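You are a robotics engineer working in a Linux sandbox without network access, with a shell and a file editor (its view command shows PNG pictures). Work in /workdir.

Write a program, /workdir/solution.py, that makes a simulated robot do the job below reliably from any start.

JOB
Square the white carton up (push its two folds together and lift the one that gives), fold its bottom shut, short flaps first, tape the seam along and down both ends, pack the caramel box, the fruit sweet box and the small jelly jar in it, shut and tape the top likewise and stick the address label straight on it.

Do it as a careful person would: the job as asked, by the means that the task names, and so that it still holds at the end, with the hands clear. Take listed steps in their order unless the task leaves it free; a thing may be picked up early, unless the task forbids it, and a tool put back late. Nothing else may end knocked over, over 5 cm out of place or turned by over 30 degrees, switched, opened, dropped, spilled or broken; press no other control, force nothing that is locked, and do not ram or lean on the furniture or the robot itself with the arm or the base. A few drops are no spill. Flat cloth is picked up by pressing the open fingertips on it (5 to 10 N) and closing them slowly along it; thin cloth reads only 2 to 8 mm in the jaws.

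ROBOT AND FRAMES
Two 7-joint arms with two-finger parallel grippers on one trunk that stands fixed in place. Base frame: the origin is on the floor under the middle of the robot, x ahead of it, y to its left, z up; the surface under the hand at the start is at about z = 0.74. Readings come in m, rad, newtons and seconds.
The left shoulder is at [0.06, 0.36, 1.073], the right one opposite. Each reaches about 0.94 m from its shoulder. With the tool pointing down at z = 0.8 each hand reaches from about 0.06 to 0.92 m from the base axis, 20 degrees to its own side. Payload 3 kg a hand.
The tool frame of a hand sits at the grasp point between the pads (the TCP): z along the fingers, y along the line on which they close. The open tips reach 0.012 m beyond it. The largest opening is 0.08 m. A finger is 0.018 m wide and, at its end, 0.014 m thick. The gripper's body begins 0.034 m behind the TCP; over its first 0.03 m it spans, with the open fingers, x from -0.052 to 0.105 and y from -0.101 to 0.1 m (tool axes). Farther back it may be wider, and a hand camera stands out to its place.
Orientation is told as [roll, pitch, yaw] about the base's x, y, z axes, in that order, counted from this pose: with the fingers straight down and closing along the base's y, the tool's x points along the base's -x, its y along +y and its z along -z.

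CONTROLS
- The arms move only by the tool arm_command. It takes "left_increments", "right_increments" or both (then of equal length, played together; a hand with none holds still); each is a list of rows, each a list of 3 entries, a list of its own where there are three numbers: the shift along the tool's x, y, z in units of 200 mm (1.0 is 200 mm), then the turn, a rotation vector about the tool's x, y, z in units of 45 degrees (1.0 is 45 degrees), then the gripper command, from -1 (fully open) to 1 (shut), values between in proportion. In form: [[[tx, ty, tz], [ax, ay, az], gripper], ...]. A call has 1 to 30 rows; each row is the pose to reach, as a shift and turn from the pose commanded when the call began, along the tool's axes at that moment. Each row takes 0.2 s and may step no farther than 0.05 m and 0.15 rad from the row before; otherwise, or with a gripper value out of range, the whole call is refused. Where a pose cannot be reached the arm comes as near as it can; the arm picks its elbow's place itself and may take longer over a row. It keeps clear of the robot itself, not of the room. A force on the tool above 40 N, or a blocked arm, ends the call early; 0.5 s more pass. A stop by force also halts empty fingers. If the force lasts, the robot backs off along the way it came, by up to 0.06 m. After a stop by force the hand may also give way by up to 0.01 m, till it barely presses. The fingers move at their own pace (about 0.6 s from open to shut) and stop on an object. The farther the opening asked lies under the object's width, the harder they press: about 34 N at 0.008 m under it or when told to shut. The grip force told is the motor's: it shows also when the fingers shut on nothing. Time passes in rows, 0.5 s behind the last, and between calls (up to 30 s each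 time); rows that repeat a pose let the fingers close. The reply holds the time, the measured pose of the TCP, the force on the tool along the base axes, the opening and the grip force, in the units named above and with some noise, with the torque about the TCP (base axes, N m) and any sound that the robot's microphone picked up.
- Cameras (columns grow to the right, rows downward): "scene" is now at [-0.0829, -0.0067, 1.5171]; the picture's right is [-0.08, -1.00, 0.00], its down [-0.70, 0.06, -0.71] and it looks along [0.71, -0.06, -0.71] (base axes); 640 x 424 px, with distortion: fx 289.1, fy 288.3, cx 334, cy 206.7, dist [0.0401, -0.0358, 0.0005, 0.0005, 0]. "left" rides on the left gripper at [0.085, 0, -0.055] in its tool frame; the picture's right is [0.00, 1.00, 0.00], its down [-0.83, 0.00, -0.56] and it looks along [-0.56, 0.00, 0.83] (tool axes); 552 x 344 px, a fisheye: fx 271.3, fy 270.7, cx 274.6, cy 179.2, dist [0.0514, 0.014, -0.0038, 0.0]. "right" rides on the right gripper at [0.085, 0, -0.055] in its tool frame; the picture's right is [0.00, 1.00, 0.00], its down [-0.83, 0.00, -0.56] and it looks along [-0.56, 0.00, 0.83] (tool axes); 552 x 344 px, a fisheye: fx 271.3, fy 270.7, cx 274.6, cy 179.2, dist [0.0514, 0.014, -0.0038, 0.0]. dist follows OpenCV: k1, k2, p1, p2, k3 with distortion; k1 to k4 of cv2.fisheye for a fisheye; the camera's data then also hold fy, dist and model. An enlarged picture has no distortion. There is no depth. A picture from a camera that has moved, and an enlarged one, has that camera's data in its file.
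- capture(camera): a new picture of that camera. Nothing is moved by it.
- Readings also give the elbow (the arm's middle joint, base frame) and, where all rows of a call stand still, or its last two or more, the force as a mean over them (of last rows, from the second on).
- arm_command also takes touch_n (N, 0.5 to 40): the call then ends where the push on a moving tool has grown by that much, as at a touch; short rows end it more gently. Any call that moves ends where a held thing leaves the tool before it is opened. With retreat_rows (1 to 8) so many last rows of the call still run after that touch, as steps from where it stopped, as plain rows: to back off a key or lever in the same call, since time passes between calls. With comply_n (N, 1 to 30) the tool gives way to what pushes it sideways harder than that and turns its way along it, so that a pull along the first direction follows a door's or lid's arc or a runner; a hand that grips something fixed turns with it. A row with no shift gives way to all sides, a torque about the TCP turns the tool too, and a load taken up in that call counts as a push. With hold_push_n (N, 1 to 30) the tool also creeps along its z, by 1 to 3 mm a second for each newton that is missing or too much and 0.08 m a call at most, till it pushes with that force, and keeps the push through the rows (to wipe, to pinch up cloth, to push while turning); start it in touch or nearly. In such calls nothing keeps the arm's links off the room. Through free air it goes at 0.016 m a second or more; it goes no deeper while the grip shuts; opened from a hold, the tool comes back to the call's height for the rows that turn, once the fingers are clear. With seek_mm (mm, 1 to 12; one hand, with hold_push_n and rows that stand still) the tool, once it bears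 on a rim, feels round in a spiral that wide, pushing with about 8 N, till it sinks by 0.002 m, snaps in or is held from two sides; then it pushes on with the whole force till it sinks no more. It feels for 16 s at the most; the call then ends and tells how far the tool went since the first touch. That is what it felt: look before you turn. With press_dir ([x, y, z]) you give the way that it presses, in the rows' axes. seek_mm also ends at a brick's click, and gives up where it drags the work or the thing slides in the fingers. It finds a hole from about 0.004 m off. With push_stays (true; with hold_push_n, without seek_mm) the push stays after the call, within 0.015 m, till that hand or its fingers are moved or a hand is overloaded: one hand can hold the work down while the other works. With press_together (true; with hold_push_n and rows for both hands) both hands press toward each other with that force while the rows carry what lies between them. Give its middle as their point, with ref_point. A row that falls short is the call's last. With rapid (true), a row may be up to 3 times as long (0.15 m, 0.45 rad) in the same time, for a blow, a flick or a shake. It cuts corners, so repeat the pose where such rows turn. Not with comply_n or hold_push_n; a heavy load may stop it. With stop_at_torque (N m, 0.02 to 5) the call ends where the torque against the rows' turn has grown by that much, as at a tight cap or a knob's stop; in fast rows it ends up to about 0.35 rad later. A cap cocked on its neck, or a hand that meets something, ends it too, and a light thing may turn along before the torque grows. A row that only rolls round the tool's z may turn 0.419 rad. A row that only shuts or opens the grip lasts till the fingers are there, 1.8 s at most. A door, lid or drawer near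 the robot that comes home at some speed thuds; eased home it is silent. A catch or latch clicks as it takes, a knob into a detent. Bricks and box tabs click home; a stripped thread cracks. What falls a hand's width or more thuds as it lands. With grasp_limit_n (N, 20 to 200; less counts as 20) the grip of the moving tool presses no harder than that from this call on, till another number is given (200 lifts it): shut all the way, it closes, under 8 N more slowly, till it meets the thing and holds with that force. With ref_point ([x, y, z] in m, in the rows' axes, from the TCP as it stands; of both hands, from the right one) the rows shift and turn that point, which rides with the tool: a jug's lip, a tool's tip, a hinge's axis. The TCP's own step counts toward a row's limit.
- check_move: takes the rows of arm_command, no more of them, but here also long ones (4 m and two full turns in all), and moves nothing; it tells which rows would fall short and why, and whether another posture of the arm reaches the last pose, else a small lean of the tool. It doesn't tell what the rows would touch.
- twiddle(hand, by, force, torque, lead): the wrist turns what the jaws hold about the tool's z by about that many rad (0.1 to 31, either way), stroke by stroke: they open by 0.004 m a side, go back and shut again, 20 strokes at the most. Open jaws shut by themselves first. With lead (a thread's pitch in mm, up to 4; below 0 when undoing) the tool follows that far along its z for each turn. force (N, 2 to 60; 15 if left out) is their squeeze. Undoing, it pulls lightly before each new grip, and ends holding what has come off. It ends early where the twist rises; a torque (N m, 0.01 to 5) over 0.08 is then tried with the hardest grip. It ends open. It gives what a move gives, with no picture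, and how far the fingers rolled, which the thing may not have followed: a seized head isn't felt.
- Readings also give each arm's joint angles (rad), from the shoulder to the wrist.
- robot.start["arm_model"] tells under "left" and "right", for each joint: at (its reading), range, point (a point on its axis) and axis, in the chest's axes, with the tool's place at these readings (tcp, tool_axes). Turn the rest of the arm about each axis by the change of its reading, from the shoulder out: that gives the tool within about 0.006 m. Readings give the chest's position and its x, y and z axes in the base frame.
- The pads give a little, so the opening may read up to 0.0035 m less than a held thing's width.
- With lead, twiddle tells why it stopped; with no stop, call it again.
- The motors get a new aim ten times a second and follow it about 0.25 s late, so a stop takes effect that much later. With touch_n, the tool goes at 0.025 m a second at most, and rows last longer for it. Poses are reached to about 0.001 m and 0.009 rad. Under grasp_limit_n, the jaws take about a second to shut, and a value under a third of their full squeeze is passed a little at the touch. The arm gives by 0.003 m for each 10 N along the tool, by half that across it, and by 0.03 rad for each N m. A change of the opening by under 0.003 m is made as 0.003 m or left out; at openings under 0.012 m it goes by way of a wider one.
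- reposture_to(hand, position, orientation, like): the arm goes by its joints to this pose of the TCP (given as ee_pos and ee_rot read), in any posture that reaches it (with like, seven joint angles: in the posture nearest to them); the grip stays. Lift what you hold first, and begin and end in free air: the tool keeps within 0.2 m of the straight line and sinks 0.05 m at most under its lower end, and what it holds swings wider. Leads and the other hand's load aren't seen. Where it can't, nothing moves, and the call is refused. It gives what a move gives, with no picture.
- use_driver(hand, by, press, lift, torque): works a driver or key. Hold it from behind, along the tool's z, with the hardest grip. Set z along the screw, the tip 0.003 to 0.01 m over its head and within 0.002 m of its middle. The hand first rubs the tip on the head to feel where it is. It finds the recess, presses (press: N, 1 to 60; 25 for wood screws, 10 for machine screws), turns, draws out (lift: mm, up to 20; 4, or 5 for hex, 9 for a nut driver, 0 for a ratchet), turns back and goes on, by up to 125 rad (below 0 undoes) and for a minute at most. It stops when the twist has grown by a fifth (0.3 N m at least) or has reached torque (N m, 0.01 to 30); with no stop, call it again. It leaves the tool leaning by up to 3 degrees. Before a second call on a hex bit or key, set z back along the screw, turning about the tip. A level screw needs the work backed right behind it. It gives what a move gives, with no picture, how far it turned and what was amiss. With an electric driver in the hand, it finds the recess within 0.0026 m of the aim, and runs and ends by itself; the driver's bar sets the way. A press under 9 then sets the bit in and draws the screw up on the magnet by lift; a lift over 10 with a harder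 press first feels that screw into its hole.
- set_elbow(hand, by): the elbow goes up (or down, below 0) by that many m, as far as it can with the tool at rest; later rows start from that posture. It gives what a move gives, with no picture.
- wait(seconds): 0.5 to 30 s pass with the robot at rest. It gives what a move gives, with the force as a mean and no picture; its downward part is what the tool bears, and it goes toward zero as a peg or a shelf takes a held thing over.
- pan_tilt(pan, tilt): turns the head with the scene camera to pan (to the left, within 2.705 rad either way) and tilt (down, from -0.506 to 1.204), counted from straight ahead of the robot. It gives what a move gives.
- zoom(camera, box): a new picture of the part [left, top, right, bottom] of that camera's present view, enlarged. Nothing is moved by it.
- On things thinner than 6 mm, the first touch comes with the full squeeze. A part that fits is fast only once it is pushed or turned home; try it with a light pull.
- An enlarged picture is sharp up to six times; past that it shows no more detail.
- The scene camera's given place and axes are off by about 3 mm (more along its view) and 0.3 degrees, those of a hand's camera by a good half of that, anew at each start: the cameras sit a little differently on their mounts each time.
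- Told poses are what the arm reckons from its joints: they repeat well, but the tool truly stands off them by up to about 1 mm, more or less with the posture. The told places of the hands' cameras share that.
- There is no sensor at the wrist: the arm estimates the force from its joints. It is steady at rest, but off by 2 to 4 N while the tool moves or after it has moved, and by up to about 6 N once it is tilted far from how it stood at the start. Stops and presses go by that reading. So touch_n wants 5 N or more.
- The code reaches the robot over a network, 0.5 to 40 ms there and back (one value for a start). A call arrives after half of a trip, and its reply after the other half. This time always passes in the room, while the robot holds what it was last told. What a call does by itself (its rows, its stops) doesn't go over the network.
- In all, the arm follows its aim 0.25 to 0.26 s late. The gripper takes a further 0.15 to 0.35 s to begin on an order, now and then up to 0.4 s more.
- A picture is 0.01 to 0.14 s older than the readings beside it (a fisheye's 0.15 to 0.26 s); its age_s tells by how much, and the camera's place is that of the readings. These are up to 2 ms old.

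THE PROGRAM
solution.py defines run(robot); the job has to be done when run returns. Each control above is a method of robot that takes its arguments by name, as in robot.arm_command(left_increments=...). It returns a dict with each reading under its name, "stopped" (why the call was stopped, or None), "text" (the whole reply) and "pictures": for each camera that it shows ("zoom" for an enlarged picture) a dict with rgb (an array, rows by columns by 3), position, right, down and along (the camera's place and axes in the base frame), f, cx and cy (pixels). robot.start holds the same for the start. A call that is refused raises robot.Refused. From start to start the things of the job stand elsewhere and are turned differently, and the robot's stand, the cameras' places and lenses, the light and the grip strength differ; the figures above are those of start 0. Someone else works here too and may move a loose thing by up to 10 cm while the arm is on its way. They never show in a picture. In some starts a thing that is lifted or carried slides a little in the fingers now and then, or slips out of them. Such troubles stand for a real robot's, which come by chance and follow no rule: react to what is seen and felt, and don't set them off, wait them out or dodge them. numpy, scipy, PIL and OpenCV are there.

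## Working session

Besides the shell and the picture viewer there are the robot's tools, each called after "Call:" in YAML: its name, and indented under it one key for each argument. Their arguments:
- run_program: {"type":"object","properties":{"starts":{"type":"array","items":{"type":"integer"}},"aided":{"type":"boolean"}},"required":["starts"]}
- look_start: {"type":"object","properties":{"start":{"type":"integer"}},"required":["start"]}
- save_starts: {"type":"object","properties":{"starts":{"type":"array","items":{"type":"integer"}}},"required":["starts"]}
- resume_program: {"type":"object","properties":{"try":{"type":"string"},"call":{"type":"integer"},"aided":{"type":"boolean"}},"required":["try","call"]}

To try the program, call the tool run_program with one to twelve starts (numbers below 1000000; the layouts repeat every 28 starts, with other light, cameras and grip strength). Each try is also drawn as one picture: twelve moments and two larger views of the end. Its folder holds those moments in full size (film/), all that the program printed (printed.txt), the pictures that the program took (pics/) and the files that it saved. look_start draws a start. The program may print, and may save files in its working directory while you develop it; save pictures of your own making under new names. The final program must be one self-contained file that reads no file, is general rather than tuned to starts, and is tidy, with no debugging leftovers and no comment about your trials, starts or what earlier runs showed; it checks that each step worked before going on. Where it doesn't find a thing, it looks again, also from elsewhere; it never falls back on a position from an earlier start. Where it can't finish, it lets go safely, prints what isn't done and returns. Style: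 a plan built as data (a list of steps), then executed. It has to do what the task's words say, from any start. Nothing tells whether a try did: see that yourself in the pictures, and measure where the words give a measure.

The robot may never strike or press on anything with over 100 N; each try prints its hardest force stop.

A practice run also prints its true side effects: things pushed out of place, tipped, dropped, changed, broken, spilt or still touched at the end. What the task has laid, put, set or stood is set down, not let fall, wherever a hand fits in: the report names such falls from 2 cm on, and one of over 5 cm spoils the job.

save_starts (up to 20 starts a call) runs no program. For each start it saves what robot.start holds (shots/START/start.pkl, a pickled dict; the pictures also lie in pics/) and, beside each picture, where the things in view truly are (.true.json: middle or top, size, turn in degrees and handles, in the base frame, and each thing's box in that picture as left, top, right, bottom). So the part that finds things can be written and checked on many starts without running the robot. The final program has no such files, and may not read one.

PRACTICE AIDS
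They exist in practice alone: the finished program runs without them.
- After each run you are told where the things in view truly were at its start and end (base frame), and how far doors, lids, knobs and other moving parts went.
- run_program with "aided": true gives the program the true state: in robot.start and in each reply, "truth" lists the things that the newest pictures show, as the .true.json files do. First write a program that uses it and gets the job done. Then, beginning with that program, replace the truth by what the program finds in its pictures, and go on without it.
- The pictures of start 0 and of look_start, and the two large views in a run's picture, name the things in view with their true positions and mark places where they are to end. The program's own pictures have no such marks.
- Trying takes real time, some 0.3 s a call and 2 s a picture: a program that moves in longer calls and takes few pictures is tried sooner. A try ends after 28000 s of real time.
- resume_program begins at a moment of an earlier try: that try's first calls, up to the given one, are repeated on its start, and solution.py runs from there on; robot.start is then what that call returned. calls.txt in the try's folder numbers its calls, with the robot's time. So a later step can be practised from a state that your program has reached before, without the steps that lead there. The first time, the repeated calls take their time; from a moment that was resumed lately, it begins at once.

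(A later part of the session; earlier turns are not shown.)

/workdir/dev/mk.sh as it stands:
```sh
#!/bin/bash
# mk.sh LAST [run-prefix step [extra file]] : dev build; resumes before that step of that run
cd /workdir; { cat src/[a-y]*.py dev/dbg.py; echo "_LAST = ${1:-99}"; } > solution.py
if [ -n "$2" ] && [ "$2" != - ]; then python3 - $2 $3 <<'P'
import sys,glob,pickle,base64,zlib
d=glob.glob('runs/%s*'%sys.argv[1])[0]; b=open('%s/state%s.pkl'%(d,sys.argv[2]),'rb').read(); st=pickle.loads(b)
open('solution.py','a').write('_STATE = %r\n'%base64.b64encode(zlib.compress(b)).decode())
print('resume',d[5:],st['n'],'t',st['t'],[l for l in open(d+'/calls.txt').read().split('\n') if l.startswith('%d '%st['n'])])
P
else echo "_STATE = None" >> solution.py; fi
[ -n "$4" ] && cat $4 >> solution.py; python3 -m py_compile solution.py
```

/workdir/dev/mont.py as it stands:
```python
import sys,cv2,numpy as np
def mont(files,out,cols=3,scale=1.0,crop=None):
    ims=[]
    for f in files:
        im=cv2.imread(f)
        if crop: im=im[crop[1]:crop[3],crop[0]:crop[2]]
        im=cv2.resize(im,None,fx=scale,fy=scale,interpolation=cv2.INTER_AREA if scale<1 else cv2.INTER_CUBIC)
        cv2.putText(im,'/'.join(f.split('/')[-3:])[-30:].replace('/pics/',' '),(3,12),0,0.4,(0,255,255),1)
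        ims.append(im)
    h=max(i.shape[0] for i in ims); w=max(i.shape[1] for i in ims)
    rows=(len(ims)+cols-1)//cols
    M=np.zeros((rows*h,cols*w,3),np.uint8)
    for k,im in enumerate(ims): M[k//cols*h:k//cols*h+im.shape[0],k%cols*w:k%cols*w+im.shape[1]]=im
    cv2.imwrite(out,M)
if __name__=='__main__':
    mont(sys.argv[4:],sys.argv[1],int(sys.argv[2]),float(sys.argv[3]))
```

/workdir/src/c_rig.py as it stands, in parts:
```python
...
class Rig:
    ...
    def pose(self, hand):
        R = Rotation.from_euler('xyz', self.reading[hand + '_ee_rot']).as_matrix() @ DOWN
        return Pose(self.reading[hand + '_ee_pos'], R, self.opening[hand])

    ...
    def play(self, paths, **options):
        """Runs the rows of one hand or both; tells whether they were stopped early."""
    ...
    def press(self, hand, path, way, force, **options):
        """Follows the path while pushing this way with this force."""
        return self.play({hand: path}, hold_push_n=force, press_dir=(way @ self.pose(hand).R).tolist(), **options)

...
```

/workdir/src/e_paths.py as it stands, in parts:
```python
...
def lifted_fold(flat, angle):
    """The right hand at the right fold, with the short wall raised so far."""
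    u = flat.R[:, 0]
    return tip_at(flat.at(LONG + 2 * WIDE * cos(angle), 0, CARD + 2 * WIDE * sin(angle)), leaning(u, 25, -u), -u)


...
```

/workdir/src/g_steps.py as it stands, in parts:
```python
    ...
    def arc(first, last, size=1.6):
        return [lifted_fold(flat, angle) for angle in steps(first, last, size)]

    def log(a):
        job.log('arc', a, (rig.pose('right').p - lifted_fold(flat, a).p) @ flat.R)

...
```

```bash
cd /workdir; cat src/f_job.py src/g_steps.py src/h_plan.py
```

```text
# ---------------------------------------------------------------- finding and handling things

BOTTOM_UP, UPRIGHT = 2 * HIGH + FLAP, 2 * HIGH + CARD    # heights of the carton's rim


class Job:
    """What is known of the things on the table, and the ways of finding and handling them."""

    def __init__(self, robot):
        self.rig = Rig(robot)
        self.places = {}
        self.carton = None
        self.held = {}

    def note(self, name, place):
        self.places[name] = vec(*place)
        self.rig.room[name] = placed(THINGS[name].blocks, laid(*place))

    def note_carton(self, place, rim, short=0.0, long=0.0):
        self.carton = Carton(place, rim, short, long)
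        self.rig.room['carton'] = self.carton.blocks()

    def find(self, name, views, area, sure=0.45):
        """Looks for a thing within an area of these views; tells whether it is there."""
        thing = THINGS[name]
        others = [box for n in THINGS if n not in (name, 'table') for box in self.rig.room.get(n, [])]
        place, score, view = max(((*spot(view, thing.outline, area, thing.yaws, thing.cell, others), view) for view in views),
                                 key=lambda found: found[1])
        place, share = fit([view], lambda *at: thing.outline.moved(laid(*at)), place, vec(0.01, 0.01, 5))
        self.log('find', name, place, score, share)
        if score < sure or share < 0.4:
            return False
        self.note(name, place)
        return True

    def log(self, *words):
        pass

    def search(self, *names):
        """Looks for things all over the table: with the head first, then with the hands."""
        rig = self.rig
        rig.park(*HANDS)
        whole = rig.view('scene')
        if 'table' not in self.places and not self.find('table', [whole], Box((0.88, 0, 0), np.eye(3), (0.2, 0.4, 0)), 0.3):
            raise Failed('the table is not to be seen')
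        table = laid(*self.places['table'])
        for name in names:
            rig.room.pop(name, None)

        def vantages():
            yield [whole] + [rig.view('scene', [table.at(*p) for p in oblong(0.33, 0.45, 0, -0.07, y)]) for y in (0.25, -0.25)]
            for y in (0.45, 0.15, -0.15, -0.45):
                hand = HANDS[y < 0]
                self.aim(hand, table.at(-0.15, y, 0), 0.4)
                yield [rig.view(hand)]

        for views in vantages():
            names = [name for name in names if not self.find(name, views, Box(
                table.at(0.1 if name == 'leaflet' else -0.1, 0, 0), table.R, (0.16 if name == 'leaflet' else 0.28, 0.68, 0)))]
            if not names:
                return
        raise Failed('the %s is not to be seen' % names[0])

    def aim(self, hand, target, far):
        """Points a hand's camera down at the target."""
        outs = [turn(Z, -SIDE[hand] * a) @ X for a in (140, 110, 170, 80)]
        self.rig.approach(hand, [[Pose(target + out * (0.56 * far - 0.085) + Z * (0.83 * far - 0.055), axes(-Z, out), 0.08)]
                                 for out in outs], dislike=0.15)

    def reach_for(self, hand, name, paths, dislike=0.0):
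        """Takes the hand to a thing and looks at it from there, till it lies as expected; gives the path that was chosen."""
        for _ in range(4):
            expected = self.places[name]
            index = self.rig.approach(hand, paths(laid(*expected)), [name], dislike)
            if not self.find(name, [self.rig.view(hand)], Box((*expected[:2], 0), np.eye(3), (0.13, 0.13, 0))):
                self.search(name)
                continue
            swing = wrap(self.places[name][2] - expected[2], 180) * (name != JAR)
            self.note(name, (*self.places[name][:2], expected[2] + swing))
            if norm(self.places[name][:2] - expected[:2]) < 0.025 and abs(swing) < 8:
                return index, paths(laid(*self.places[name]))[index]
        raise Failed('the %s does not stay where it is' % name)

    def sight(self, hands=HANDS):
        """Measures where the standing carton is."""
        rig = self.rig
        for _ in range(3):
            carton, views = self.carton, []
            for hand in hands:
                self.aim(hand, carton.at(0, 0, -0.03), 0.4)
            views = [rig.view(hand) for hand in hands]
            values, share = fit(views, carton.panels, [*carton.place, 0, 0, 0, 0, 0], vec(0.02, 0.02, 8, 4, 4, 4, 4, 4), 0.024)
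            self.log('sight', values, share)
            if share > 0.6:
                self.note_carton(values[:3], carton.rim, carton.short, carton.long)
                return values[3:]
            rig.park(*HANDS)
            self.note_carton(hunt(rig.view('scene'), carton.panels, carton.place), carton.rim, carton.short, carton.long)
        raise Failed('the carton does not stand as it should')

    def lower(self, hand, goal, beyond=0.0, force=8):
        """Lowers the hand to the goal or till it touches; tells how far above the goal it ended."""
        rig = self.rig
        if rig.pose(hand).p[2] < goal.p[2] + 0.012 or not rig.move(hand, goal + Z * 0.01, step=0.005, touch_n=12):
            rig.move(hand, goal - Z * beyond, step=0.002, touch_n=force)
        return rig.pose(hand).p[2] - goal.p[2]

    def rise(self, hand, by):
        self.rig.move(hand, self.rig.pose(hand) + Z * by)

    def slide(self, hand, name, goal, point, force):
        """Presses the fingertips on this point of a thing and slides it over the table to the goal."""
        def paths(pose):
            touches = [tip_at(vec(*point), leaning(out, lean, -out), -Z, 0.06)
                       for lean in (0, 25) for a in range(0, 360, 45) for out in [turn(Z, a) @ X]]
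            return [[pose @ t + Z * 0.16, pose @ t + Z * 0.003, laid(*goal) @ t + Z * 0.003, laid(*goal) @ t + Z * 0.16] for t in touches]

        rig = self.rig
        for _ in range(4):
            _, (over, start, end, away) = self.reach_for(hand, name, paths, 0.02)
            if norm(end.p - start.p) < 0.012 and abs(wrap(self.places[name][2] - goal[2])) < 6:
                return
            rig.move(hand, start + Z * 0.015)
            self.lower(hand, start, 0.012, 6)
            rig.press(hand, [rig.pose(hand)] * 4, -Z, force)
            rig.press(hand, between([rig.pose(hand), end + Z * (rig.pose(hand).p - end.p)[2]], 0.006, 0.03), -Z, force)
            self.note(name, goal)
            rig.move(hand, away)
        raise Failed('the %s does not slide along' % name)

    def take(self, hand, name, grips, width, force, balls, dislike=0.0):
        """Picks a thing up with one of these grips, and tells with which."""
        rig = self.rig
        for _ in range(4):
            index, (over, grip) = self.reach_for(hand, name, lambda pose: [[above(pose @ g), pose @ g] for g in grips], dislike)
            rig.move(hand, over, between([over, grip], 0.011)[4])
            if self.lower(hand, grip) < 0.004:
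                rig.jaws(hand, 0, grasp_limit_n=force)
                if abs(rig.width(hand) - width) < 0.007:
                    rig.move(hand, grip.jaws(0) + Z * 0.01, over.jaws(0), step=0.01)
                    if abs(rig.width(hand) - width) < 0.007:
                        del rig.room[name]
                        self.held[hand] = name, grips[index]
                        rig.load[hand] = [(*grips[index].inverse().at(*ball[:3]), ball[3]) for ball in balls]
                        return grips[index]
            rig.jaws(hand, grip.opening)
            rig.move(hand, over)
        raise Failed('the %s cannot be gripped' % name)

    def let_go(self, hand, opening):
        self.rig.jaws(hand, opening)
        self.rig.load[hand] = []
        del self.held[hand]

    def put(self, hand, places):
        """Sets what the hand holds down at one of these places on the table."""
        name, grip = self.held[hand]
        paths = [[above(goal), goal + Z * 0.012] for place in places for goal in [laid(*place) @ grip.jaws(0)]]
        index = self.rig.approach(hand, paths, dislike=0.02)
        over, near = paths[index]
        self.rig.move(hand, near, step=0.01)
        self.lower(hand, near - Z * 0.012, 0.001)
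        self.let_go(hand, grip.opening)
        self.note(name, places[index])
        self.rig.move(hand, over.jaws(grip.opening))


def above(grip):
    """Where a hand waits before it goes to this grip."""
    return grip + unit(Z - grip.R[:, 2]) * 0.1


# ---------------------------------------------------------------- the steps

def footprint(pose, x, y):
    """Points just over the table that fill these ranges."""
    return plane(placed([block(x, y, (0.01, 0.01))], pose)[0], 0.02).reshape(-1, 3)


def survey(job):
    job.search(*list(THINGS)[1:])
    job.gun_home = job.places['tape gun']


def gun_berth(job, ignore=()):
    """The nearest place to the gun's own at which the hand has room round its handle."""
    rig, home = job.rig, job.gun_home
    ignore = ['table', 'tape gun', *ignore]
    balls = np.vstack([[(*GUN_GRIP.at(*ball[:3]), ball[3] + 0.014) for ball in HAND_BALLS], GUN_BALLS])
    for shift in sorted(product(steps(-0.1, 0.1, 0.01), steps(-0.1, 0.1, 0.01), [0]), key=norm):
        pose = laid(*(home + shift))
        if (rig.gaps(balls[:, :3] @ pose.R.T + pose.p, ignore) > balls[:, 3]).all():
            if rig.ways('right', [[above(pose @ GUN_GRIP), pose @ GUN_GRIP]], ['arm', *ignore]):
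                return home + shift
    raise Failed('there is no room to grip the tape gun')


def bench_cost(job, place):
    """How awkward all the work is with the carton at this place."""
    rig, cost = job.rig, 0
    for rim, stage in product((BOTTOM_UP, UPRIGHT), range(5)):
        carton = Carton(place, rim, 90 * (stage > 0), 90 * (stage > 1))
        rig.room['carton'] = carton.blocks()
        rig.load['right'] = [(*GUN_GRIP.inverse().at(*ball[:3]), ball[3]) for ball in GUN_BALLS] if stage in (2, 3) else []
        legs = tape_legs(carton, GUN_GRIP)
        if stage == 4 and rim == UPRIGHT:
            break
        paths = [short_flap_paths(carton), long_flap_paths(carton), {'left': [straddle_path(carton)], 'right': [legs[0]]},
                 {'left': steady_paths(carton), 'right': [sum(legs, [])]}, flip_paths(carton)][stage]
        pair = next(rig.pairs(paths, ['carton']), None)
        cost += sum(way.cost for way in pair) if pair else np.inf
        if np.isinf(cost):
            job.log('bench', place, rim, stage)
            break
    rig.load['right'] = []
    del rig.room['carton']
    return cost


def plan_places(job):
    """Chooses where the carton is opened and where it stands for the rest of the work."""
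    rig, table, lying = job.rig, laid(*job.places['table']), job.places['flat carton']
    room, along = dict(rig.room), heading(table.R[:, 0]) - 90
    try:
        for name in (*GOODS, 'flat carton'):
            del rig.room[name]
        rig.room['tape gun'] = room['tape gun'] + placed(THINGS['tape gun'].blocks, laid(*gun_berth(job)))
        benches = [vec(*table.at(depth - 0.373, y, 0)[:2], yaw)
                   for depth, y, yaw in product((0.1, 0.125, 0.15), steps(-0.3, 0.4, 0.04), (-38, -45, -52, -59, -66))]
        benches = sorted((b for b in benches if rig.gaps(footprint(laid(*b), (-0.13, 0.13), (-0.09, 0.09)), ['table']).min() > 0.04),
                         key=lambda b: norm((b - (0.57, 0.06, -53)) / (0.04, 0.08, 9)))
        rated = islice(((cost, b) for b in benches[:60] for cost in [bench_cost(job, b)] if np.isfinite(cost)), 3)
        cost, job.bench = min(rated, key=lambda found: found[0], default=(None, None))
        if job.bench is None:
            raise Failed('there is no place where both arms can work on the carton')
        rig.room['tape gun'] = room['tape gun']

        def gap(place, x, y):
            return rig.gaps(footprint(laid(*place), x, (-y, y)), ['table']).min()

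        least = min(0.012, gap(lying, FOLDS, 0.14)) - 0.004
        flats = [vec(*table.at(depth - 0.373, y, 0)[:2], along + yaw)
                 for depth, y, yaw in product(steps(0.11, 0.23, 0.02), steps(-0.1, 0.36, 0.015), (-8, 0, 8, 16))]
        for job.flat in sorted(flats, key=lambda place: norm((place - lying) / (1, 1, 150))):
            flat = laid(*job.flat)
            if (gap(job.flat, (-0.26, 0.41), 0.11) > 0.005
                    and all(gap(lying + (job.flat - lying) * k, FOLDS, 0.14) > least for k in steps(0.1, 1, 0.1))
                    and next(rig.pairs(opening_paths(flat)), None) and stand_up_ways(rig, flat, 90, job.bench)):
                job.log('places', job.bench, cost, job.flat, lying)
                return
        raise Failed('there is no room to open the carton')
    finally:
        rig.room = room


def stand_up_ways(rig, flat, angle, bench):
    """The hands that can stand the carton up, best first, each with its paths."""
    found = []
    for hand in HANDS:
        paths = [stand_up_path(flat, angle, bench, hand, slant) for slant in (0, 15, -15)]
        found += [(way.cost, hand, paths) for way in rig.ways(hand, paths, ['arm', 'carton'], 0.1)[:1]]
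    return sorted(found)


def goods_grip(name, yaw=0, pitch=0, roll=0, offset=0.0, play=0.02):
    _, width, height = GOODS[name]
    return Pose((offset, 0, height - (0.01 if name == JAR else 0.002)), turn(Z, yaw) @ turn(X, roll) @ turn(Y, pitch) @ DOWN, width + play)


def take_goods(job, name, grips, dislike):
    length, width, height = GOODS[name]
    balls = [(x, 0, height / 2 + 0.008, width / 2 + 0.006) for x in np.linspace(-1, 1, 3) * (length - width) / 2]
    return job.take('left', name, grips, width - 0.002, 20, balls, dislike)


def clear_goods(job):
    """Sets aside the goods that lie in the way, or so far off or so near another that they could not be packed from there."""
    rig, table, lying = job.rig, laid(*job.places['table']), job.places['flat carton']
    needed = np.vstack([footprint(laid(*job.flat), (-0.26, 0), (-0.11, 0.11)), footprint(laid(*job.bench), (-0.26, 0.2), (-0.14, 0.14)),
                        *(footprint(laid(*(lying + (job.flat - lying) * k)), FOLDS, (-0.14, 0.14)) for k in (0, 0.5, 1))])

    def suits(name, place, margin):
        length, width, _ = GOODS[name] / 2
        own = footprint(laid(*place), (-length, length), (-width, width))
        return (norm(own[:, None] - needed).min() > margin and rig.gaps(own, ['table', name]).min() > 0.025 + margin
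                and norm(place[:2] - (SHOULDER * FLIP['left'])[:2]) < 0.77 - margin)

    for name in (JAR, CARAMEL, FRUIT):
        if not suits(name, job.places[name], 0.015):
            slants = product((0, 22, -22, 45), (0,) if name == JAR else (0, 12, -12))
            grips = [goods_grip(name, yaw, pitch, roll, offset, play)
                     for play in (0.02, 0.01) for pitch, roll in sorted(slants, key=lambda s: abs(s[0]) + 4 * abs(s[1]))
                     for offset in ((0,) if name == JAR else (0, 0.025, -0.025)) for yaw in range(0, 360, 30 if name == JAR else 180)]
            spots = [vec(*table.at(x, y, 0)[:2], heading(table.R[:, 0]) + yaw)
                     for x, y, yaw in product(steps(-0.3, 0.1, 0.025), steps(0.1, 0.64, 0.025), (0, 45, -45))]
            spots = list(islice((s for s in sorted(spots, key=lambda s: norm((s - job.places[name])[:2])) if suits(name, s, 0.03)), 12))
            job.log('spots', name, len(spots), spots[:1])
            if not spots:
                raise Failed('there is no room to set the %s aside' % name)
            take_goods(job, name, grips, 0.03)
            job.put('left', [spot + (0, 0, flip) for spot in spots for flip in (0, 180)])


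def slide_carton(job):
    job.slide('left', 'flat carton', job.flat, (0.085, 0, 0.012), 7)


def open_carton(job):
    """Pushes the folds together, lifts the right one, and bends the carton past square so that it stays square."""
    rig = job.rig
    rig.approach_both(opening_paths(laid(*job.places['flat carton'])), ['flat carton'])
    outline = THINGS['flat carton'].outline
    place, share = fit([rig.view(hand) for hand in HANDS], lambda *at: outline.moved(laid(*at)), job.places['flat carton'],
                       vec(0.01, 0.01, 5), 0.016)
    job.log('find', 'flat carton', place, 0, share)
    flat = laid(*place)
    u = flat.R[:, 0]
    rig.move_both({hand: paths[0][1] + Z * 0.005 for hand, paths in opening_paths(flat).items()}, 0.01)
    job.lower('left', backstop(flat, 8), 0.004, 6)
    rig.move('right', lifted_fold(flat, 2.4) + u * 0.012, step=0.004)
    rig.move('right', lifted_fold(flat, 2.4) - u * 0.025, step=0.003, touch_n=8)
    flat = flat + u * ((rig.pose('left').p - flat.p) @ u + 0.131)

    def arc(first, last, size=1.6):
        return [lifted_fold(flat, angle) for angle in steps(first, last, size)]

    def log(a):
        job.log('arc', a, (rig.pose('right').p - lifted_fold(flat, a).p) @ flat.R)

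    log(2.4)
    rig.press('right', arc(2.4, 2.4) * 5 + [lifted_fold(flat, a) for a in np.geomspace(2.6, 18, 25)], -u, 17)
    log(18)
    rig.play({'right': arc(19, 45)})
    log(45)
    rig.move('left', rig.pose('left').turned(turn(flat.R[:, 1], -17), rig.pose('left').at(TIP_HALF, 0, TIP)) + Z * 0.001)
    rig.play({'right': arc(46, 75)})
    log(75)
    rig.press('right', arc(75, 84, 0.6), -Z, 8)
    log(84)
    rig.move('left', rig.pose('left') - u * 0.02 + Z * 0.03, rig.pose('left') - u * 0.05 + Z * 0.1, rig.pose('left') - u * 0.2 + Z * 0.15)
    log(84)
    sunk = Z * (rig.pose('right').p - lifted_fold(flat, 84).p)[2]
    rig.press('right', [pose + sunk for pose in arc(84, 114)], -Z, 8)
    log(114)
    sunk = Z * (rig.pose('right').p - lifted_fold(flat, 114).p)[2]
    rig.play({'right': [pose + sunk for pose in arc(115, 134, 1)]}, touch_n=12)
    log(134)
    rig.play({'right': [pose + sunk + Z * 0.00025 * i for i, pose in enumerate(arc(134, 88, 1.2))]})
    log(88)
    job.rise('right', 0.03)
    job.places['tube'] = vec(*place_of(flat), 92)
    del rig.room['flat carton']


def sight_tube(job):
    """Measures where the opened carton lies and how far it is open."""
    rig, guess = job.rig, job.places['tube']
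    rig.room['carton'] = placed([block((-0.135, 0.13 + 2 * WIDE * max(0, cos(guess[3]))), (-0.14, 0.14), (0, 0.18))], laid(*guess[:3]))
    for hand in HANDS:
        job.aim(hand, laid(*guess[:3]).at(0, 0, 0.12), 0.4)
    values, share = fit([rig.view(hand) for hand in HANDS], lying_tube, guess, vec(0.02, 0.02, 8, 10), 0.03)
    job.log('tube', values, share)
    job.places['tube'] = values
    return laid(*values[:3]), values[3]


def square_carton(job):
    rig = job.rig
    for _ in range(4):
        flat, angle = sight_tube(job)
        if angle > 87:
            return
        rig.park('left')
        turns = (0, -30, 30, -60)
        toward = turns[rig.approach('right', [[on_tube(flat, angle, t) + Z * 0.03, *(on_tube(flat, a, t) for a in steps(angle, 134, 10))]
                                              for t in turns], ['carton'], 0.1)]
        job.lower('right', on_tube(flat, angle, toward), 0.002, 5)
        job.log('on')
        sunk = Z * (rig.pose('right').p - on_tube(flat, angle, toward).p)[2]
        rig.press('right', [rig.pose('right')] * 3 + [on_tube(flat, a, toward) + sunk for a in steps(angle, 114, 2)], -Z, 6)
        job.log('114')
        rig.play({'right': [on_tube(flat, a, toward) for a in steps(116, 134, 1)]}, touch_n=12)
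        job.log('134')
        rig.play({'right': [on_tube(flat, a, toward) + Z * 0.0002 * (134 - a) for a in steps(134, 80, 1.2)]})
        job.rise('right', 0.03)
        job.places['tube'][3] = 92
    raise Failed('the carton does not stay square')


def stand_carton_up(job):
    rig = job.rig
    flat, angle = laid(*job.places['tube'][:3]), job.places['tube'][3]
    ways = stand_up_ways(rig, flat, angle, job.bench)
    if not ways:
        raise Failed('no arm can stand the carton up')
    _, hand, paths = ways[0]
    rig.park(other(hand))
    _, pinch, *carry, down = paths[rig.approach(hand, paths, ['carton'], 0.1)]
    rig.move(hand, pinch, step=0.01)
    rig.jaws(hand, 0, grasp_limit_n=20)
    job.log('pinch', hand, rig.width(hand))
    rig.move(hand, *carry, step=0.012)
    job.log('carried', rig.width(hand))
    job.lower(hand, down, 0.006, 5)
    job.log('down')
    rig.jaws(hand, 0.03)
    job.rise(hand, 0.06)
    job.note_carton(job.bench, BOTTOM_UP)


def fold_short_flaps(job):
    rig = job.rig
    job.sight()
    carton = job.carton
    paths = rig.approach_both(short_flap_paths(carton), ['carton'])
    rig.play({hand: between(path, 0.006) for hand, path in paths.items()}, touch_n=20)
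    job.log('folded')
    rig.play({hand: path[:8:-1] for hand, path in paths.items()})
    rig.move_both({hand: rig.pose(hand) + carton.u * SIDE[hand] * 0.07 + Z * 0.02 for hand in HANDS})
    job.note_carton(carton.place, carton.rim, 92)


def fold_long_flaps(job):
    rig = job.rig
    job.sight()
    carton = job.carton
    paths = rig.approach_both(long_flap_paths(carton), ['carton'])
    rig.play({hand: between(path, 0.006) for hand, path in paths.items()}, touch_n=18)
    job.log('folded')
    rig.play({hand: path[:7:-1] for hand, path in paths.items()})
    rig.move_both({hand: rig.pose(hand) - carton.w * SIDE[hand] * 0.03 + Z * 0.04 for hand in HANDS})
    job.note_carton(carton.place, carton.rim, 92, 50)


# ---------------------------------------------------------------- the plan

PLAN = [
    ('look the table over', survey),
    ('choose where to work', plan_places),
    ('set the goods aside', clear_goods),
    ('slide the flat carton clear', slide_carton),
    ('open the carton', open_carton),
    ('square the carton', square_carton),
    ('stand the carton bottom up', stand_carton_up),
    ('fold the short bottom flaps', fold_short_flaps),
    ('fold the long bottom flaps', fold_long_flaps),
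]


def run(robot):
    job = Job(robot)
    for done, (what, step, *arguments) in enumerate(PLAN):
        try:
            step(job, *arguments)
        except (Failed, robot.Refused) as why:
            print('Could not %s: %s.' % (what, why))
            print('Not done: %s.' % '; '.join(entry[0] for entry in PLAN[done:]))
            return
```

```bash
cd /workdir; cat dev/dbg.py dev/v.sh dev/fake.py dev/offl.py dev/t_plan.py
```

```text
# ---- dev helpers
import time as _time, os as _os, pickle as _pk, base64 as _b64, traceback as _tb, zlib as _zl
np.set_printoptions(suppress=True, linewidth=250, precision=4)
def truth(rep): return {t['name']: t for t in rep.get('truth', [])}
def ang(T):
    return ' '.join('%s=%.0f' % (''.join(w[0] for w in t['name'].split()[2:4]), t['now']) for t in sorted(T.values(), key=lambda t: t['name'].split()[::-1]) if 'now' in t and 'flap' in t['name'] and abs(t['now']) > 1.5)
def ctrue(T):
    th = 90.0
    for n, f in (('left wall', 0), ('right wall', 0), ('back wall', 1)):
        if 'white carton ' + n in T: th = T['white carton ' + n]['now']; th = 180 - th if f else th
    e = vec(cos(th), 0, sin(th)); nr = vec(sin(th), 0, -cos(th))
    mid = {'front': -e * 0.085 - Z * 0.00175, 'back': e * 0.085 + Z * 0.00175, 'right': X * 0.12 + nr * 0.00175, 'left': -X * 0.12 - nr * 0.00175}
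    M, P = [], []
    for n, t in T.items():
        wd = n.split()
        if n == 'white carton': M.append(mid['front']); P.append(t['centre'])
        elif wd[-1] == 'wall':
            M.append(mid[wd[2]]); P.append(t['centre'])
            M.append({'right': X * 0.12 - e * 0.085, 'back': X * 0.12 + e * 0.085, 'left': -X * 0.12 + e * 0.085}[wd[2]]); P.append(t['pivot'])
        elif wd[-1] == 'flap':
            M.append(mid[wd[2]] + Y * (0.0495 if wd[2] in ('left', 'right') else 0.053) * (1 if wd[3] == 'top' else -1)); P.append(t['pivot'])
    if len(M) < 4: return None
    M, P = np.array(M), np.array(P)
    R = Rotation.align_vectors(P - P.mean(0), M - M.mean(0))[0].as_matrix()
    return P.mean(0) - R @ M.mean(0), R, th
_NAMES = {'tape gun': 'red tape gun', 'label': 'address label', 'jelly jar': 'small jelly jar'}
def true_place(T, n):
    if n in ('flat carton', 'tube'):
        c = ctrue(T)
        return None if c is None else vec(*(c[0] - c[1] @ vec(cos(c[2]), 0, sin(c[2])) * 0.085)[:2], heading(c[1][:, 0]))
    if n == 'sight':
        c = ctrue(T); return None if c is None else vec(*c[0][:2], heading(c[1][:, 0]))
    t = T.get(_NAMES.get(n, n))
    return None if t is None or n == 'leaflet' else vec(*t['centre'][:2], t['yaw'] + (90 if n == 'label' else 0))
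def perr(x, t, n=''):
    return '' if t is None else 'ERR %.0f,%.0f/%.1f' % (*(1000 * (x[:2] - t[:2])), 0 if 'jar' in n else wrap(x[2] - t[2], 180))
class Spy:
    def __init__(s, r, n=0): s.r = r; s.start = r.start; s.Refused = r.Refused; s.T = truth(r.start); s.now = dict(s.T); s.n = n; s.pics = []; s.last = r.start; s.tag = ''
    def __getattr__(s, n):
        def f(**kw):
            try: rep = getattr(s.r, n)(**kw)
            except s.r.Refused as e: print('  REFUSED', n, str(e)[:200]); raise
            s.n += 1
            if truth(rep): s.now = truth(rep)
            s.T.update(s.now)
            if 'time' in rep and 'left_joint angles' in rep: s.last = rep
            if n in ('capture', 'zoom'):
                p = dict(list(rep['pictures'].values())[0]); p['rgb'] = cv2.imencode('.jpg', np.asarray(p['rgb'])[..., ::-1], [1, 97, 7, 0x111111])[1]
                s.pics.append(dict(pic=p, cam=kw['camera'], n=s.n, tag=s.tag, T=dict(s.T), q=[s.last[h + '_joint angles'] for h in HANDS], op=[s.last[h + '_grip_width'] for h in HANDS], rep={k: v for k, v in s.last.items() if 'ee_' in k}))
            if rep.get('stopped') and 'as much as was asked' not in rep['stopped']: print('  STOP #%d' % s.n, rep['stopped'][:160])
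            if rep.get('sound'): print('  SOUND #%d' % s.n, rep['sound'])
            if n == 'reposture_to':
                d = np.abs(np.array(rep[kw['hand'] + '_joint angles']) - kw['like']).max()
                if d > 0.25: print('  reposture off by %.2f' % d)
            return rep
        return f
def _freeze(o):
    if isinstance(o, (Box, Pose, Carton)): return ('@', type(o).__name__, _freeze({k: v for k, v in o.__dict__.items() if k != 'at'}))
    if isinstance(o, dict): return {k: _freeze(v) for k, v in o.items()}
    if isinstance(o, (list, tuple)): return type(o)(_freeze(v) for v in o)
    return o
def _thaw(o):
    if isinstance(o, tuple) and len(o) == 3 and isinstance(o[0], str) and o[0] == '@':
        x = object.__new__(globals()[o[1]]); x.__dict__.update(_thaw(o[2]))
        if o[1] == 'Carton': x.at = x.pose.at
        return x
    if isinstance(o, dict): return {k: _thaw(v) for k, v in o.items()}
    if isinstance(o, (list, tuple)): return type(o)(_thaw(v) for v in o)
    return o
def _log(job, tag, *a):
    rig = job.rig; spy = rig.robot; T = spy.now
    if tag == 'find': print('  find %s %s %.2f %.2f' % (a[0], np.round(a[1], 3), a[2], a[3]), perr(a[1], true_place(spy.T, a[0]), a[0])); return
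    if tag == 'bench': return
    c = ctrue(T); C = job.carton.pose.R if job.carton else np.eye(3)
    out = [' #%d' % spy.n, tag, *[np.round(x, 4) if isinstance(x, (float, np.ndarray)) else x for x in a]]
    if tag in ('sight', 'tube'): out = out[:2] + [a[0][:2].round(3), a[0][2:].round(1), '%.2f' % a[1], perr(a[0], true_place(T, tag))]
    else: out += ['F', (rig.force('left') @ C).round(0), (rig.force('right') @ C).round(0)]
    if c is not None: out += [ang(T), 'th=%.1f c=%s yaw=%.1f tilt=%.1f' % (c[2], c[0].round(3), heading(c[1][:, 0]), np.degrees(np.arccos(min(1, np.abs(c[1][2]).max()))))]
    print(' '.join(' '.join(map(str, out)).split()))
Job.log = _log
def run(robot):
    state = _thaw(_pk.loads(_zl.decompress(_b64.b64decode(_STATE)))) if _STATE else None
    spy = Spy(robot, state['n'] if state else 0); job = Job(spy); first = 0
    if state:
        job.__dict__.update(state['job']); job.rig.__dict__.update(state['rig']); first = [p[0] for p in PLAN].index(state['next']) if state['next'] else state['i']
    t0 = _time.time()
    try:
        for i in range(first, min(len(PLAN), _LAST + 1)):
            what, step, *args = PLAN[i]; spy.tag = what
            print('== %d %s #%d t=%.0f real %.0f' % (i, what, spy.n, job.rig.reading['time'], _time.time() - t0))
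            (globals().get('attempt') or (lambda job, step, args: step(job, *args)))(job, step, args)
            st = dict(n=spy.n, t=spy.last['time'], i=i + 1, next=PLAN[i + 1][0] if i + 1 < len(PLAN) else None, job={k: v for k, v in job.__dict__.items() if k != 'rig'}, rig={k: job.rig.__dict__[k] for k in ('room', 'load', 'opening')})
            _pk.dump(_freeze(st), open('state%d.pkl' % (i + 1), 'wb'))
        if 'extra' in globals(): extra(job)
        print('END #%d real %.0f' % (spy.n, _time.time() - t0))
    except Failed as e: print('FAILED #%d' % spy.n, e, [f.name for f in _tb.extract_tb(e.__traceback__)][2:])
    except Exception: print(_tb.format_exc()[-900:])
    _pk.dump(spy.pics, open('pics.pkl', 'wb'))
#!/bin/bash
# montage of the last run's pictures + last film frame
cd /workdir; r=${3:-$(ls -d runs/* | tail -1)}; python3 dev/mont.py view/m.png ${1:-4} ${2:-0.65} $(ls $r/pics/*.png 2>/dev/null | grep -v '/000_') $(ls $r/film/*.png | tail -1)
exec(open('/workdir/dev/offl.py').read())
np.set_printoptions(suppress=True, linewidth=200)
class Fake:
    def wait(s, **k): return {'left_joint angles': [-0.5, -0.3, 0, 2.4, 0, 1, 0], 'right_joint angles': [-0.5, -0.3, 0, 2.4, 0, 1, 0], 'left_grip_width': 0.08, 'right_grip_width': 0.08}
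def best(rig, h, path, ign=('carton', 'arm')):
    f = rig.postures(h, path, ign)
    return (np.minimum(f[0][1] - Q_LOW, Q_HIGH - f[0][1]).min(), f[0][1]) if f else (-1, None)
from PIL import Image, ImageDraw
def draw(rig, qs, name='view/m.png', views=((-90, 90), (180, 10), (-60, 25)), S=420):
    """qs: list of {hand: q}; one row of views each."""
    W = 440; im = Image.new('RGB', (W * len(views), W * len(qs)), 'white')
    for r, q in enumerate(qs):
        for k, (az, el) in enumerate(views):
            sub = Image.new('RGB', (W, W), 'white'); d = ImageDraw.Draw(sub)
            if el == 90: right, up, to = -Y, X, Z
            else: to = vec(cos(az) * cos(el), sin(az) * cos(el), sin(el)); right = unit(np.cross(Z, to)); up = np.cross(to, right)
            P = lambda p: (W / 2 + S * 0.8 * (p - vec(0.45, 0, 1.05)) @ right, W / 2 - S * 0.8 * (p - vec(0.45, 0, 1.05)) @ up)
            for b in [b for n in rig.room for b in rig.room[n] if b.half.max() < 0.9]:
                for i in range(8):
                    s = np.array([(i >> j & 1) * 2 - 1 for j in range(3)])
                    for j in range(3):
                        if s[j] < 0: t = s.copy(); t[j] = 1; d.line([P(b.at(*(s * b.half))), P(b.at(*(t * b.half)))], fill='black')
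            B = []
            for h in q:
                m, rad = rig.balls(h, q[h][None]); n = len(rad) - len(rig.load[h])
                B += [(m[0, i] @ to, m[0, i], rad[i], (255, 160, 0) if i >= n else (120, 160, 255) if h == 'left' else (255, 150, 150)) for i in range(len(rad))]
            for _, m, rad, col in sorted(B, key=lambda b: b[0]):
                x, y = P(m); rad *= S * 0.8; d.ellipse([x - rad, y - rad, x + rad, y + rad], fill=col, outline='gray')
            im.paste(sub, (k * W, r * W))
    im.save('/workdir/' + name)
import json, glob, pickle, os, sys, time
exec(''.join(open(f).read() for f in sorted(glob.glob('/workdir/src/*.py'))))
np.set_printoptions(suppress=True, linewidth=200)
from PIL import Image
def loadpic(f):
    d = json.load(open(f[:-4] + '.json')); d['rgb'] = np.array(Image.open(f).convert('RGB')); return d
def robot_balls(ql, qr, op=(0.08, 0.08)):
    B = [body(h, np.array(q)[None], finger_balls(o)) for h, q, o in zip(HANDS, (ql, qr), op)]
    return np.vstack([b[0][0] for b in B]), np.hstack([b[1] for b in B])
def startview(s, cam='scene'):
    d = pickle.load(open(f'/workdir/shots/{s}/start.pkl', 'rb'))
    return View(d['pictures'][cam], *robot_balls(d['left_joint angles'], d['right_joint angles']))
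def T0(s):
    T = {}
    for c in ['scene', 'left', 'right']:
        for t in json.load(open(f'/workdir/shots/{s}/pics/000_{c}.true.json'))['things']: T.setdefault(t['name'], t)
    return T
def u8(a): return np.ascontiguousarray(np.nan_to_num(a).clip(0, 255).astype(np.uint8))
def sheet(ims, cols, name='view/m.png', labels=None):
    H = max(i.shape[0] for i in ims); W = max(i.shape[1] for i in ims)
    out = np.zeros((-(-len(ims) // cols) * H, cols * W, 3), np.uint8)
    for k, im in enumerate(ims):
        im = u8(im if im.ndim == 3 else np.dstack([im] * 3))
        if labels is not None: cv2.putText(im, str(labels[k]), (3, 12), 0, 0.42, (255, 255, 0), 1)
        out[k // cols * H:k // cols * H + im.shape[0], k % cols * W:k % cols * W + im.shape[1]] = im
    Image.fromarray(out).save('/workdir/' + name)
exec(open('/workdir/dev/fake.py').read())
L=pickle.load(open('/workdir/dev/layouts.pkl','rb'))
def mkjob(s):
    job=Job(Fake())
    for n,p in L[s].items(): job.note({'gun':'tape gun'}.get(n,n),p)
    job.gun_home=job.places['tape gun']; return job
if __name__=='__main__':
  for s in map(int,sys.argv[1:]):
    job=mkjob(s); fails=[]; out=[]
    job.log=lambda *a: fails.append('%d%s'%(a[3],'bu'[a[2]<0.15])) if a[0]=='bench' else out.append(' '.join(str(np.round(x,2)) for x in a[1:4]))
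    t=time.time()
    try: plan_places(job)
    except Failed as e: out.append(str(e))
    print(s,*out,'berth',(gun_berth(job,['flat carton'])-job.gun_home)[:2].round(2),{f:fails.count(f) for f in set(fails)},'%.0fs'%(time.time()-t),flush=True)
```

Call:
resume_program:
  try: "041_start0"
  call: 67
  aided: true

```text
start 0: the program ran to its end; ended at 169 s after 14 calls; force stops 0; side effects: none; picture: runs/042_start0/film.png
truly, at the start (base frame, m): white carton middle [0.647, 0.03, 0.742], turned -77.0 degrees; caramel box middle [0.574, 0.294, 0.757], turned -132.0 degrees; white carton inside top [0.601, 0.019, 0.828], turned -77.0 degrees; fruit sweet box middle [0.681, 0.316, 0.755], turned -108.0 degrees; small jelly jar middle [0.833, 0.338, 0.769], turned -159.0 degrees; address label middle [0.706, -0.485, 0.815], turned -97.0 degrees; white carton back bottom flap middle [0.59, -0.157, 0.752], turned to 0.0 degrees (shut 90.0, open 0.0); white carton back wall middle [0.684, -0.136, 0.752], turned to 178.0 degrees (shut 90.0, open 0.0); red tape gun middle [0.697, -0.328, 0.769], turned 4.0 degrees; white carton back top flap middle [0.778, -0.115, 0.752], turned to 0.0 degrees (shut 90.0, open 0.0); white carton front bottom flap middle [0.553, 0.009, 0.742], turned to 0.0 degrees (shut 90.0, open 0.0); white carton left bottom flap middle [0.549, 0.044, 0.749], turned to 0.0 degrees (shut 90.0, open 0.0); white carton left wall middle [0.639, 0.064, 0.749], turned to 2.0 degrees (shut 90.0, open 0.0); white carton front top flap middle [0.741, 0.051, 0.742], turned to 0.0 degrees (shut 90.0, open 0.0); white carton left top flap middle [0.729, 0.084, 0.749], turned to 0.0 degrees (shut 90.0, open 0.0); label feeder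 middle [0.732, -0.488, 0.777], turned -97.0 degrees
truly, at the end (base frame, m): white carton middle [0.639, 0.16, 0.742], turned -75.0 degrees; caramel box middle [0.586, 0.481, 0.757], turned -180.0 degrees; white carton inside top [0.594, 0.148, 0.829], turned -75.0 degrees; fruit sweet box middle [0.733, 0.558, 0.755], turned -134.0 degrees; small jelly jar middle [0.785, 0.434, 0.769], turned -159.0 degrees; address label middle [0.706, -0.485, 0.815], turned -97.0 degrees; white carton back wall middle [0.684, -0.004, 0.752], turned to 178.0 degrees (shut 90.0, open 0.0); white carton left wall middle [0.63, 0.194, 0.749], turned to 2.0 degrees (shut 90.0, open 0.0); white carton back bottom flap middle [0.591, -0.029, 0.752], turned to 0.0 degrees (shut 90.0, open 0.0); white carton back top flap middle [0.777, 0.021, 0.752], turned to 0.0 degrees (shut 90.0, open 0.0); white carton left bottom flap middle [0.541, 0.17, 0.749], turned to 0.0 degrees (shut 90.0, open 0.0); white carton left top flap middle [0.72, 0.218, 0.749], turned to 0.0 degrees (shut 90.0, open 0.0); white carton front bottom flap middle [0.546, 0.135, 0.742], turned to -0.0 degrees (shut 90.0, open 0.0); white carton front top flap middle [0.732, 0.185, 0.742], turned to 0.0 degrees (shut 90.0, open 0.0); red tape gun middle [0.697, -0.328, 0.769], turned 4.0 degrees; leaflet middle [1.045, 0.026, 0.873], turned -79.0 degrees
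truly, parts that move: white carton back bottom flap turns from 90 (shut) to 0 (open) degrees: 0 at the start, 0 to 0 on the way, 0 at the end; white carton back wall turns from 90 (shut) to 0 (open) degrees: 178 at the start, 178 to 178 on the way, 178 at the end; white carton back top flap turns from 90 (shut) to 0 (open) degrees: 0 at the start, 0 to 0 on the way, 0 at the end; white carton front bottom flap turns from 90 (shut) to 0 (open) degrees: 0 at the start, 0 to 0 on the way, -0 at the end; white carton left bottom flap turns from 90 (shut) to 0 (open) degrees: 0 at the start, 0 to 0 on the way, 0 at the end; white carton left wall turns from 90 (shut) to 0 (open) degrees: 2 at the start, 2 to 2 on the way, 2 at the end; white carton front top flap turns from 90 (shut) to 0 (open) degrees: 0 at the start, 0 to 0 on the way, 0 at the end; white carton left top flap turns from 90 (shut) to 0 (open) degrees: 0 at the start, 0 to 0 on the way, 0 at the end
== 4 open the carton #68 t=143 real 0
  find flat carton [  0.639   0.146 -74.978] 0.00 0.50 ERR -4,1/-0.2
#79 arc 2.4 [-0.0008 0.0004 0.0004] F [-0. 0. -2.] [4. 0. 0.] th=2.0 c=[0.661 0.078 0.747] yaw=-75.0 tilt=0.0
#80 arc 18 [-0.0797 -0.0001 -0.0003] F [1. 1. 0.] [ 1. 0. -2.] th=2.0 c=[0.662 0.078 0.747] yaw=-74.9 tilt=0.0
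  REFUSED arm_command row 1 steps farther than a row can; nothing moved
~~~~~~~~~~~~~~~~~~~~^^^^^^^^^^^^^^^^^
  File "solution.py", line 1470, in <lambda>
    (globals().get('attempt') or (lambda job, step, args: step(job, *args)))(job, step, args)
                                                          ~~~~^^^^^^^^^^^^
  File "solution.py", line 1254, in open_carton
    rig.play({'right': arc(19, 45)})
    ~~~~~~~~^^^^^^^^^^^^^^^^^^^^^^^^
  File "solution.py", line 295, in play
    self.reading = self.robot.arm_command(**rows, **options)
                   ~~~~~~~~~~~~~~~~~~~~~~^^^^^^^^^^^^^^^^^^^
  File "solution.py", line 1420, in f
    try: rep = getattr(s.r, n)(**kw)
               ~~~~~~~~~~~~~~~^^^^^^
           ~~~~~~~~~~~~^^
Refused: row 1 steps farther than a row can; nothing moved
```

```bash
cd /workdir; awk '/^def open_carton/,/^def sight_tube/' runs/041_start0/solution.py; grep -n -A14 "== 4" runs/041_start0/printed.txt; tail -16 runs/042_start0/calls.txt | cut -c1-300
```

```text
def open_carton(job):
    """Pushes the folds together, lifts the right one, and bends the carton past square so that it stays square."""
    rig = job.rig
    rig.approach_both(opening_paths(laid(*job.places['flat carton'])), ['flat carton'])
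    outline = THINGS['flat carton'].outline
    place, share = fit([rig.view(hand) for hand in HANDS], lambda *at: outline.moved(laid(*at)), job.places['flat carton'],
                       vec(0.01, 0.01, 5), 0.016)
    job.log('find', 'flat carton', place, 0, share)
    flat = laid(*place)
    u = flat.R[:, 0]
    rig.move_both({hand: paths[0][1] + Z * 0.005 for hand, paths in opening_paths(flat).items()}, 0.01)
    job.lower('left', backstop(flat, 8), 0.004, 6)
    rig.move('right', lifted_fold(flat, 2.4) + u * 0.012, step=0.004)
    rig.move('right', lifted_fold(flat, 2.4) - u * 0.025, step=0.003, touch_n=8)
    flat = flat + u * ((rig.pose('right').p - lifted_fold(flat, 2.4).p) @ u)
    job.log('pushed', (flat.p - laid(*place).p) @ u)
    rig.press('right', [lifted_fold(flat, 2.4)] * 5 + [lifted_fold(flat, a) for a in np.geomspace(2.6, 18, 25)], -u, 17)
    job.log('lifted', (rig.pose('right').p - lifted_fold(flat, 18).p) @ u)
    if (rig.pose('right').p - lifted_fold(flat, 18).p) @ u > 0.003:
        raise Failed('the fold does not give')
    rig.play({'right': [lifted_fold(flat, a) for a in steps(19, 65, 1.6)]})
    job.log('65')
    rig.move('left', rig.pose('left').turned(turn(flat.R[:, 1], -13), rig.pose('left').at(TIP_HALF, 0, TIP)))
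    rig.play({'right': [lifted_fold(flat, a) for a in steps(66, 104, 1.6)]})
    job.log('104')
    rig.play({'right': [lifted_fold(flat, a) for a in steps(104, 60, 2)]})
    job.log('60')
    job.places['tube'] = vec(*place_of(flat), 74)
    del rig.room['flat carton']
    rig.move_both({'left': rig.pose('left') + Z * 0.03 - u * 0.02, 'right': rig.pose('right') + Z * 0.03 + u * 0.02})


def sight_tube(job):
23:== 4 open the carton #67 t=142 real 183
24-  find flat carton [  0.639   0.146 -75.065] 0.00 0.46 ERR -4,1/-0.3
25-#78 pushed -0.0137 F [-2. 0. -0.] [ 3. -1. -0.] th=2.0 c=[0.661 0.079 0.747] yaw=-75.0 tilt=0.1
26-#79 lifted -0.0084 F [-6. 15. 0.] [ 5. -12. -2.] th=18.4 c=[0.659 0.09 0.771] yaw=-74.8 tilt=0.1
27-#80 65 F [-7. 14. 5.] [ 5. -12. 3.] th=65.7 c=[0.649 0.127 0.821] yaw=-74.9 tilt=0.1
28-#82 104 F [-5. 17. -4.] [ 8. -17. 0.] th=122.8 c=[0.644 0.151 0.83 ] yaw=-75.0 tilt=1.2
29-  STOP #83 stopped in row 22 (right hand): the force on the tool passed its limit at 43 N (the readings are from after the stop); the commanded pose is now the measured on
30-#83 60 F [-1. 1. -1.] [ 2. -1. -2.] th=58.0 c=[0.664 0.08 0.816] yaw=-74.5 tilt=0.0
31-== 5 square the carton #84 t=185 real 237
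32-#92 tube [0.648 0.12 ] [-75.2 69.8] 0.55 ERR -4,-3/-0.7 th=53.2 c=[0.666 0.075 0.812] yaw=-74.5 tilt=0.1
33-#97 on F [-2. 0. -1.] [ 2. 0. -0.] th=53.2 c=[0.666 0.075 0.812] yaw=-74.5 tilt=0.1
34-#98 114 F [-2. 0. -1.] [3. 0. 0.] th=30.3 c=[0.659 0.167 0.787] yaw=-87.9 tilt=0.1
35-  REFUSED arm_command row 1 steps farther than a row can; nothing moved
36- or (lambda job, step, args: step(job, *args)))(job, step, args)
37-                                                          ~~~~^^^^^^^^^^^^
65 140.6 s arm_command
66 141.8 s reposture_to
67 141.8 s capture
68 142.8 s wait
69 145.4 s reposture_to
70 147.8 s reposture_to
71 150.1 s reposture_to
72 151.7 s reposture_to
73 153.9 s arm_command
74 153.9 s capture
75 153.9 s capture
76 156.5 s arm_command
77 158.4 s arm_command
78 159.6 s arm_command
79 162.5 s arm_command
80 169.0 s arm_command
```

View /workdir/runs/042_start0/film.png

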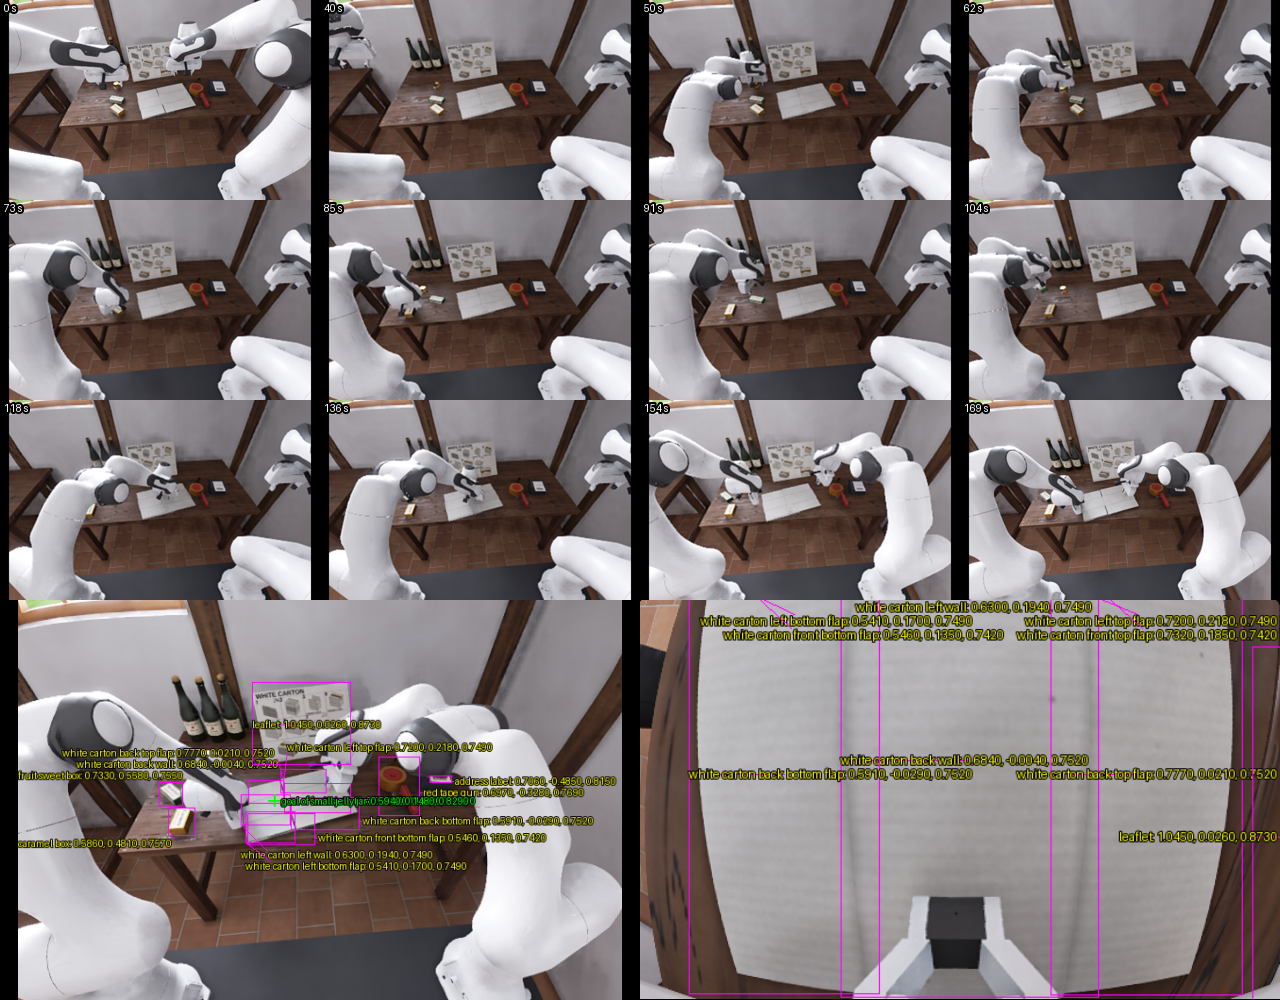

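```bash
cd /workdir; python3 - <<'P'
import re
s=open('src/g_steps.py').read()
s=s.replace("""    rig.press('right', arc(2.4, 2.4) * 5 + [lifted_fold(flat, a) for a in np.geomspace(2.6, 18, 25)], -u, 17)
    log(18)
    rig.play({'right': arc(19, 45)})""","""    for _ in range(3):
        rig.press('right', [rig.pose('right')] * 3, -u, 17)
        log(2.4)
    for a, b in ((2.4, 4), (4, 7), (7, 18)):
        sunk = u * ((rig.pose('right').p - lifted_fold(flat, a).p) @ u)
        rig.press('right', [lifted_fold(flat, a) + sunk for a in np.geomspace(a, b, 9)], -u, 17)
        log(b)
    rig.play({'right': arc(19, 45)})""")
open('src/g_steps.py','w').write(s)
P
dev/mk.sh 8 041 4
```

```text
resume 041_start0 67 t 141.8 ['67 141.8 s capture']
```

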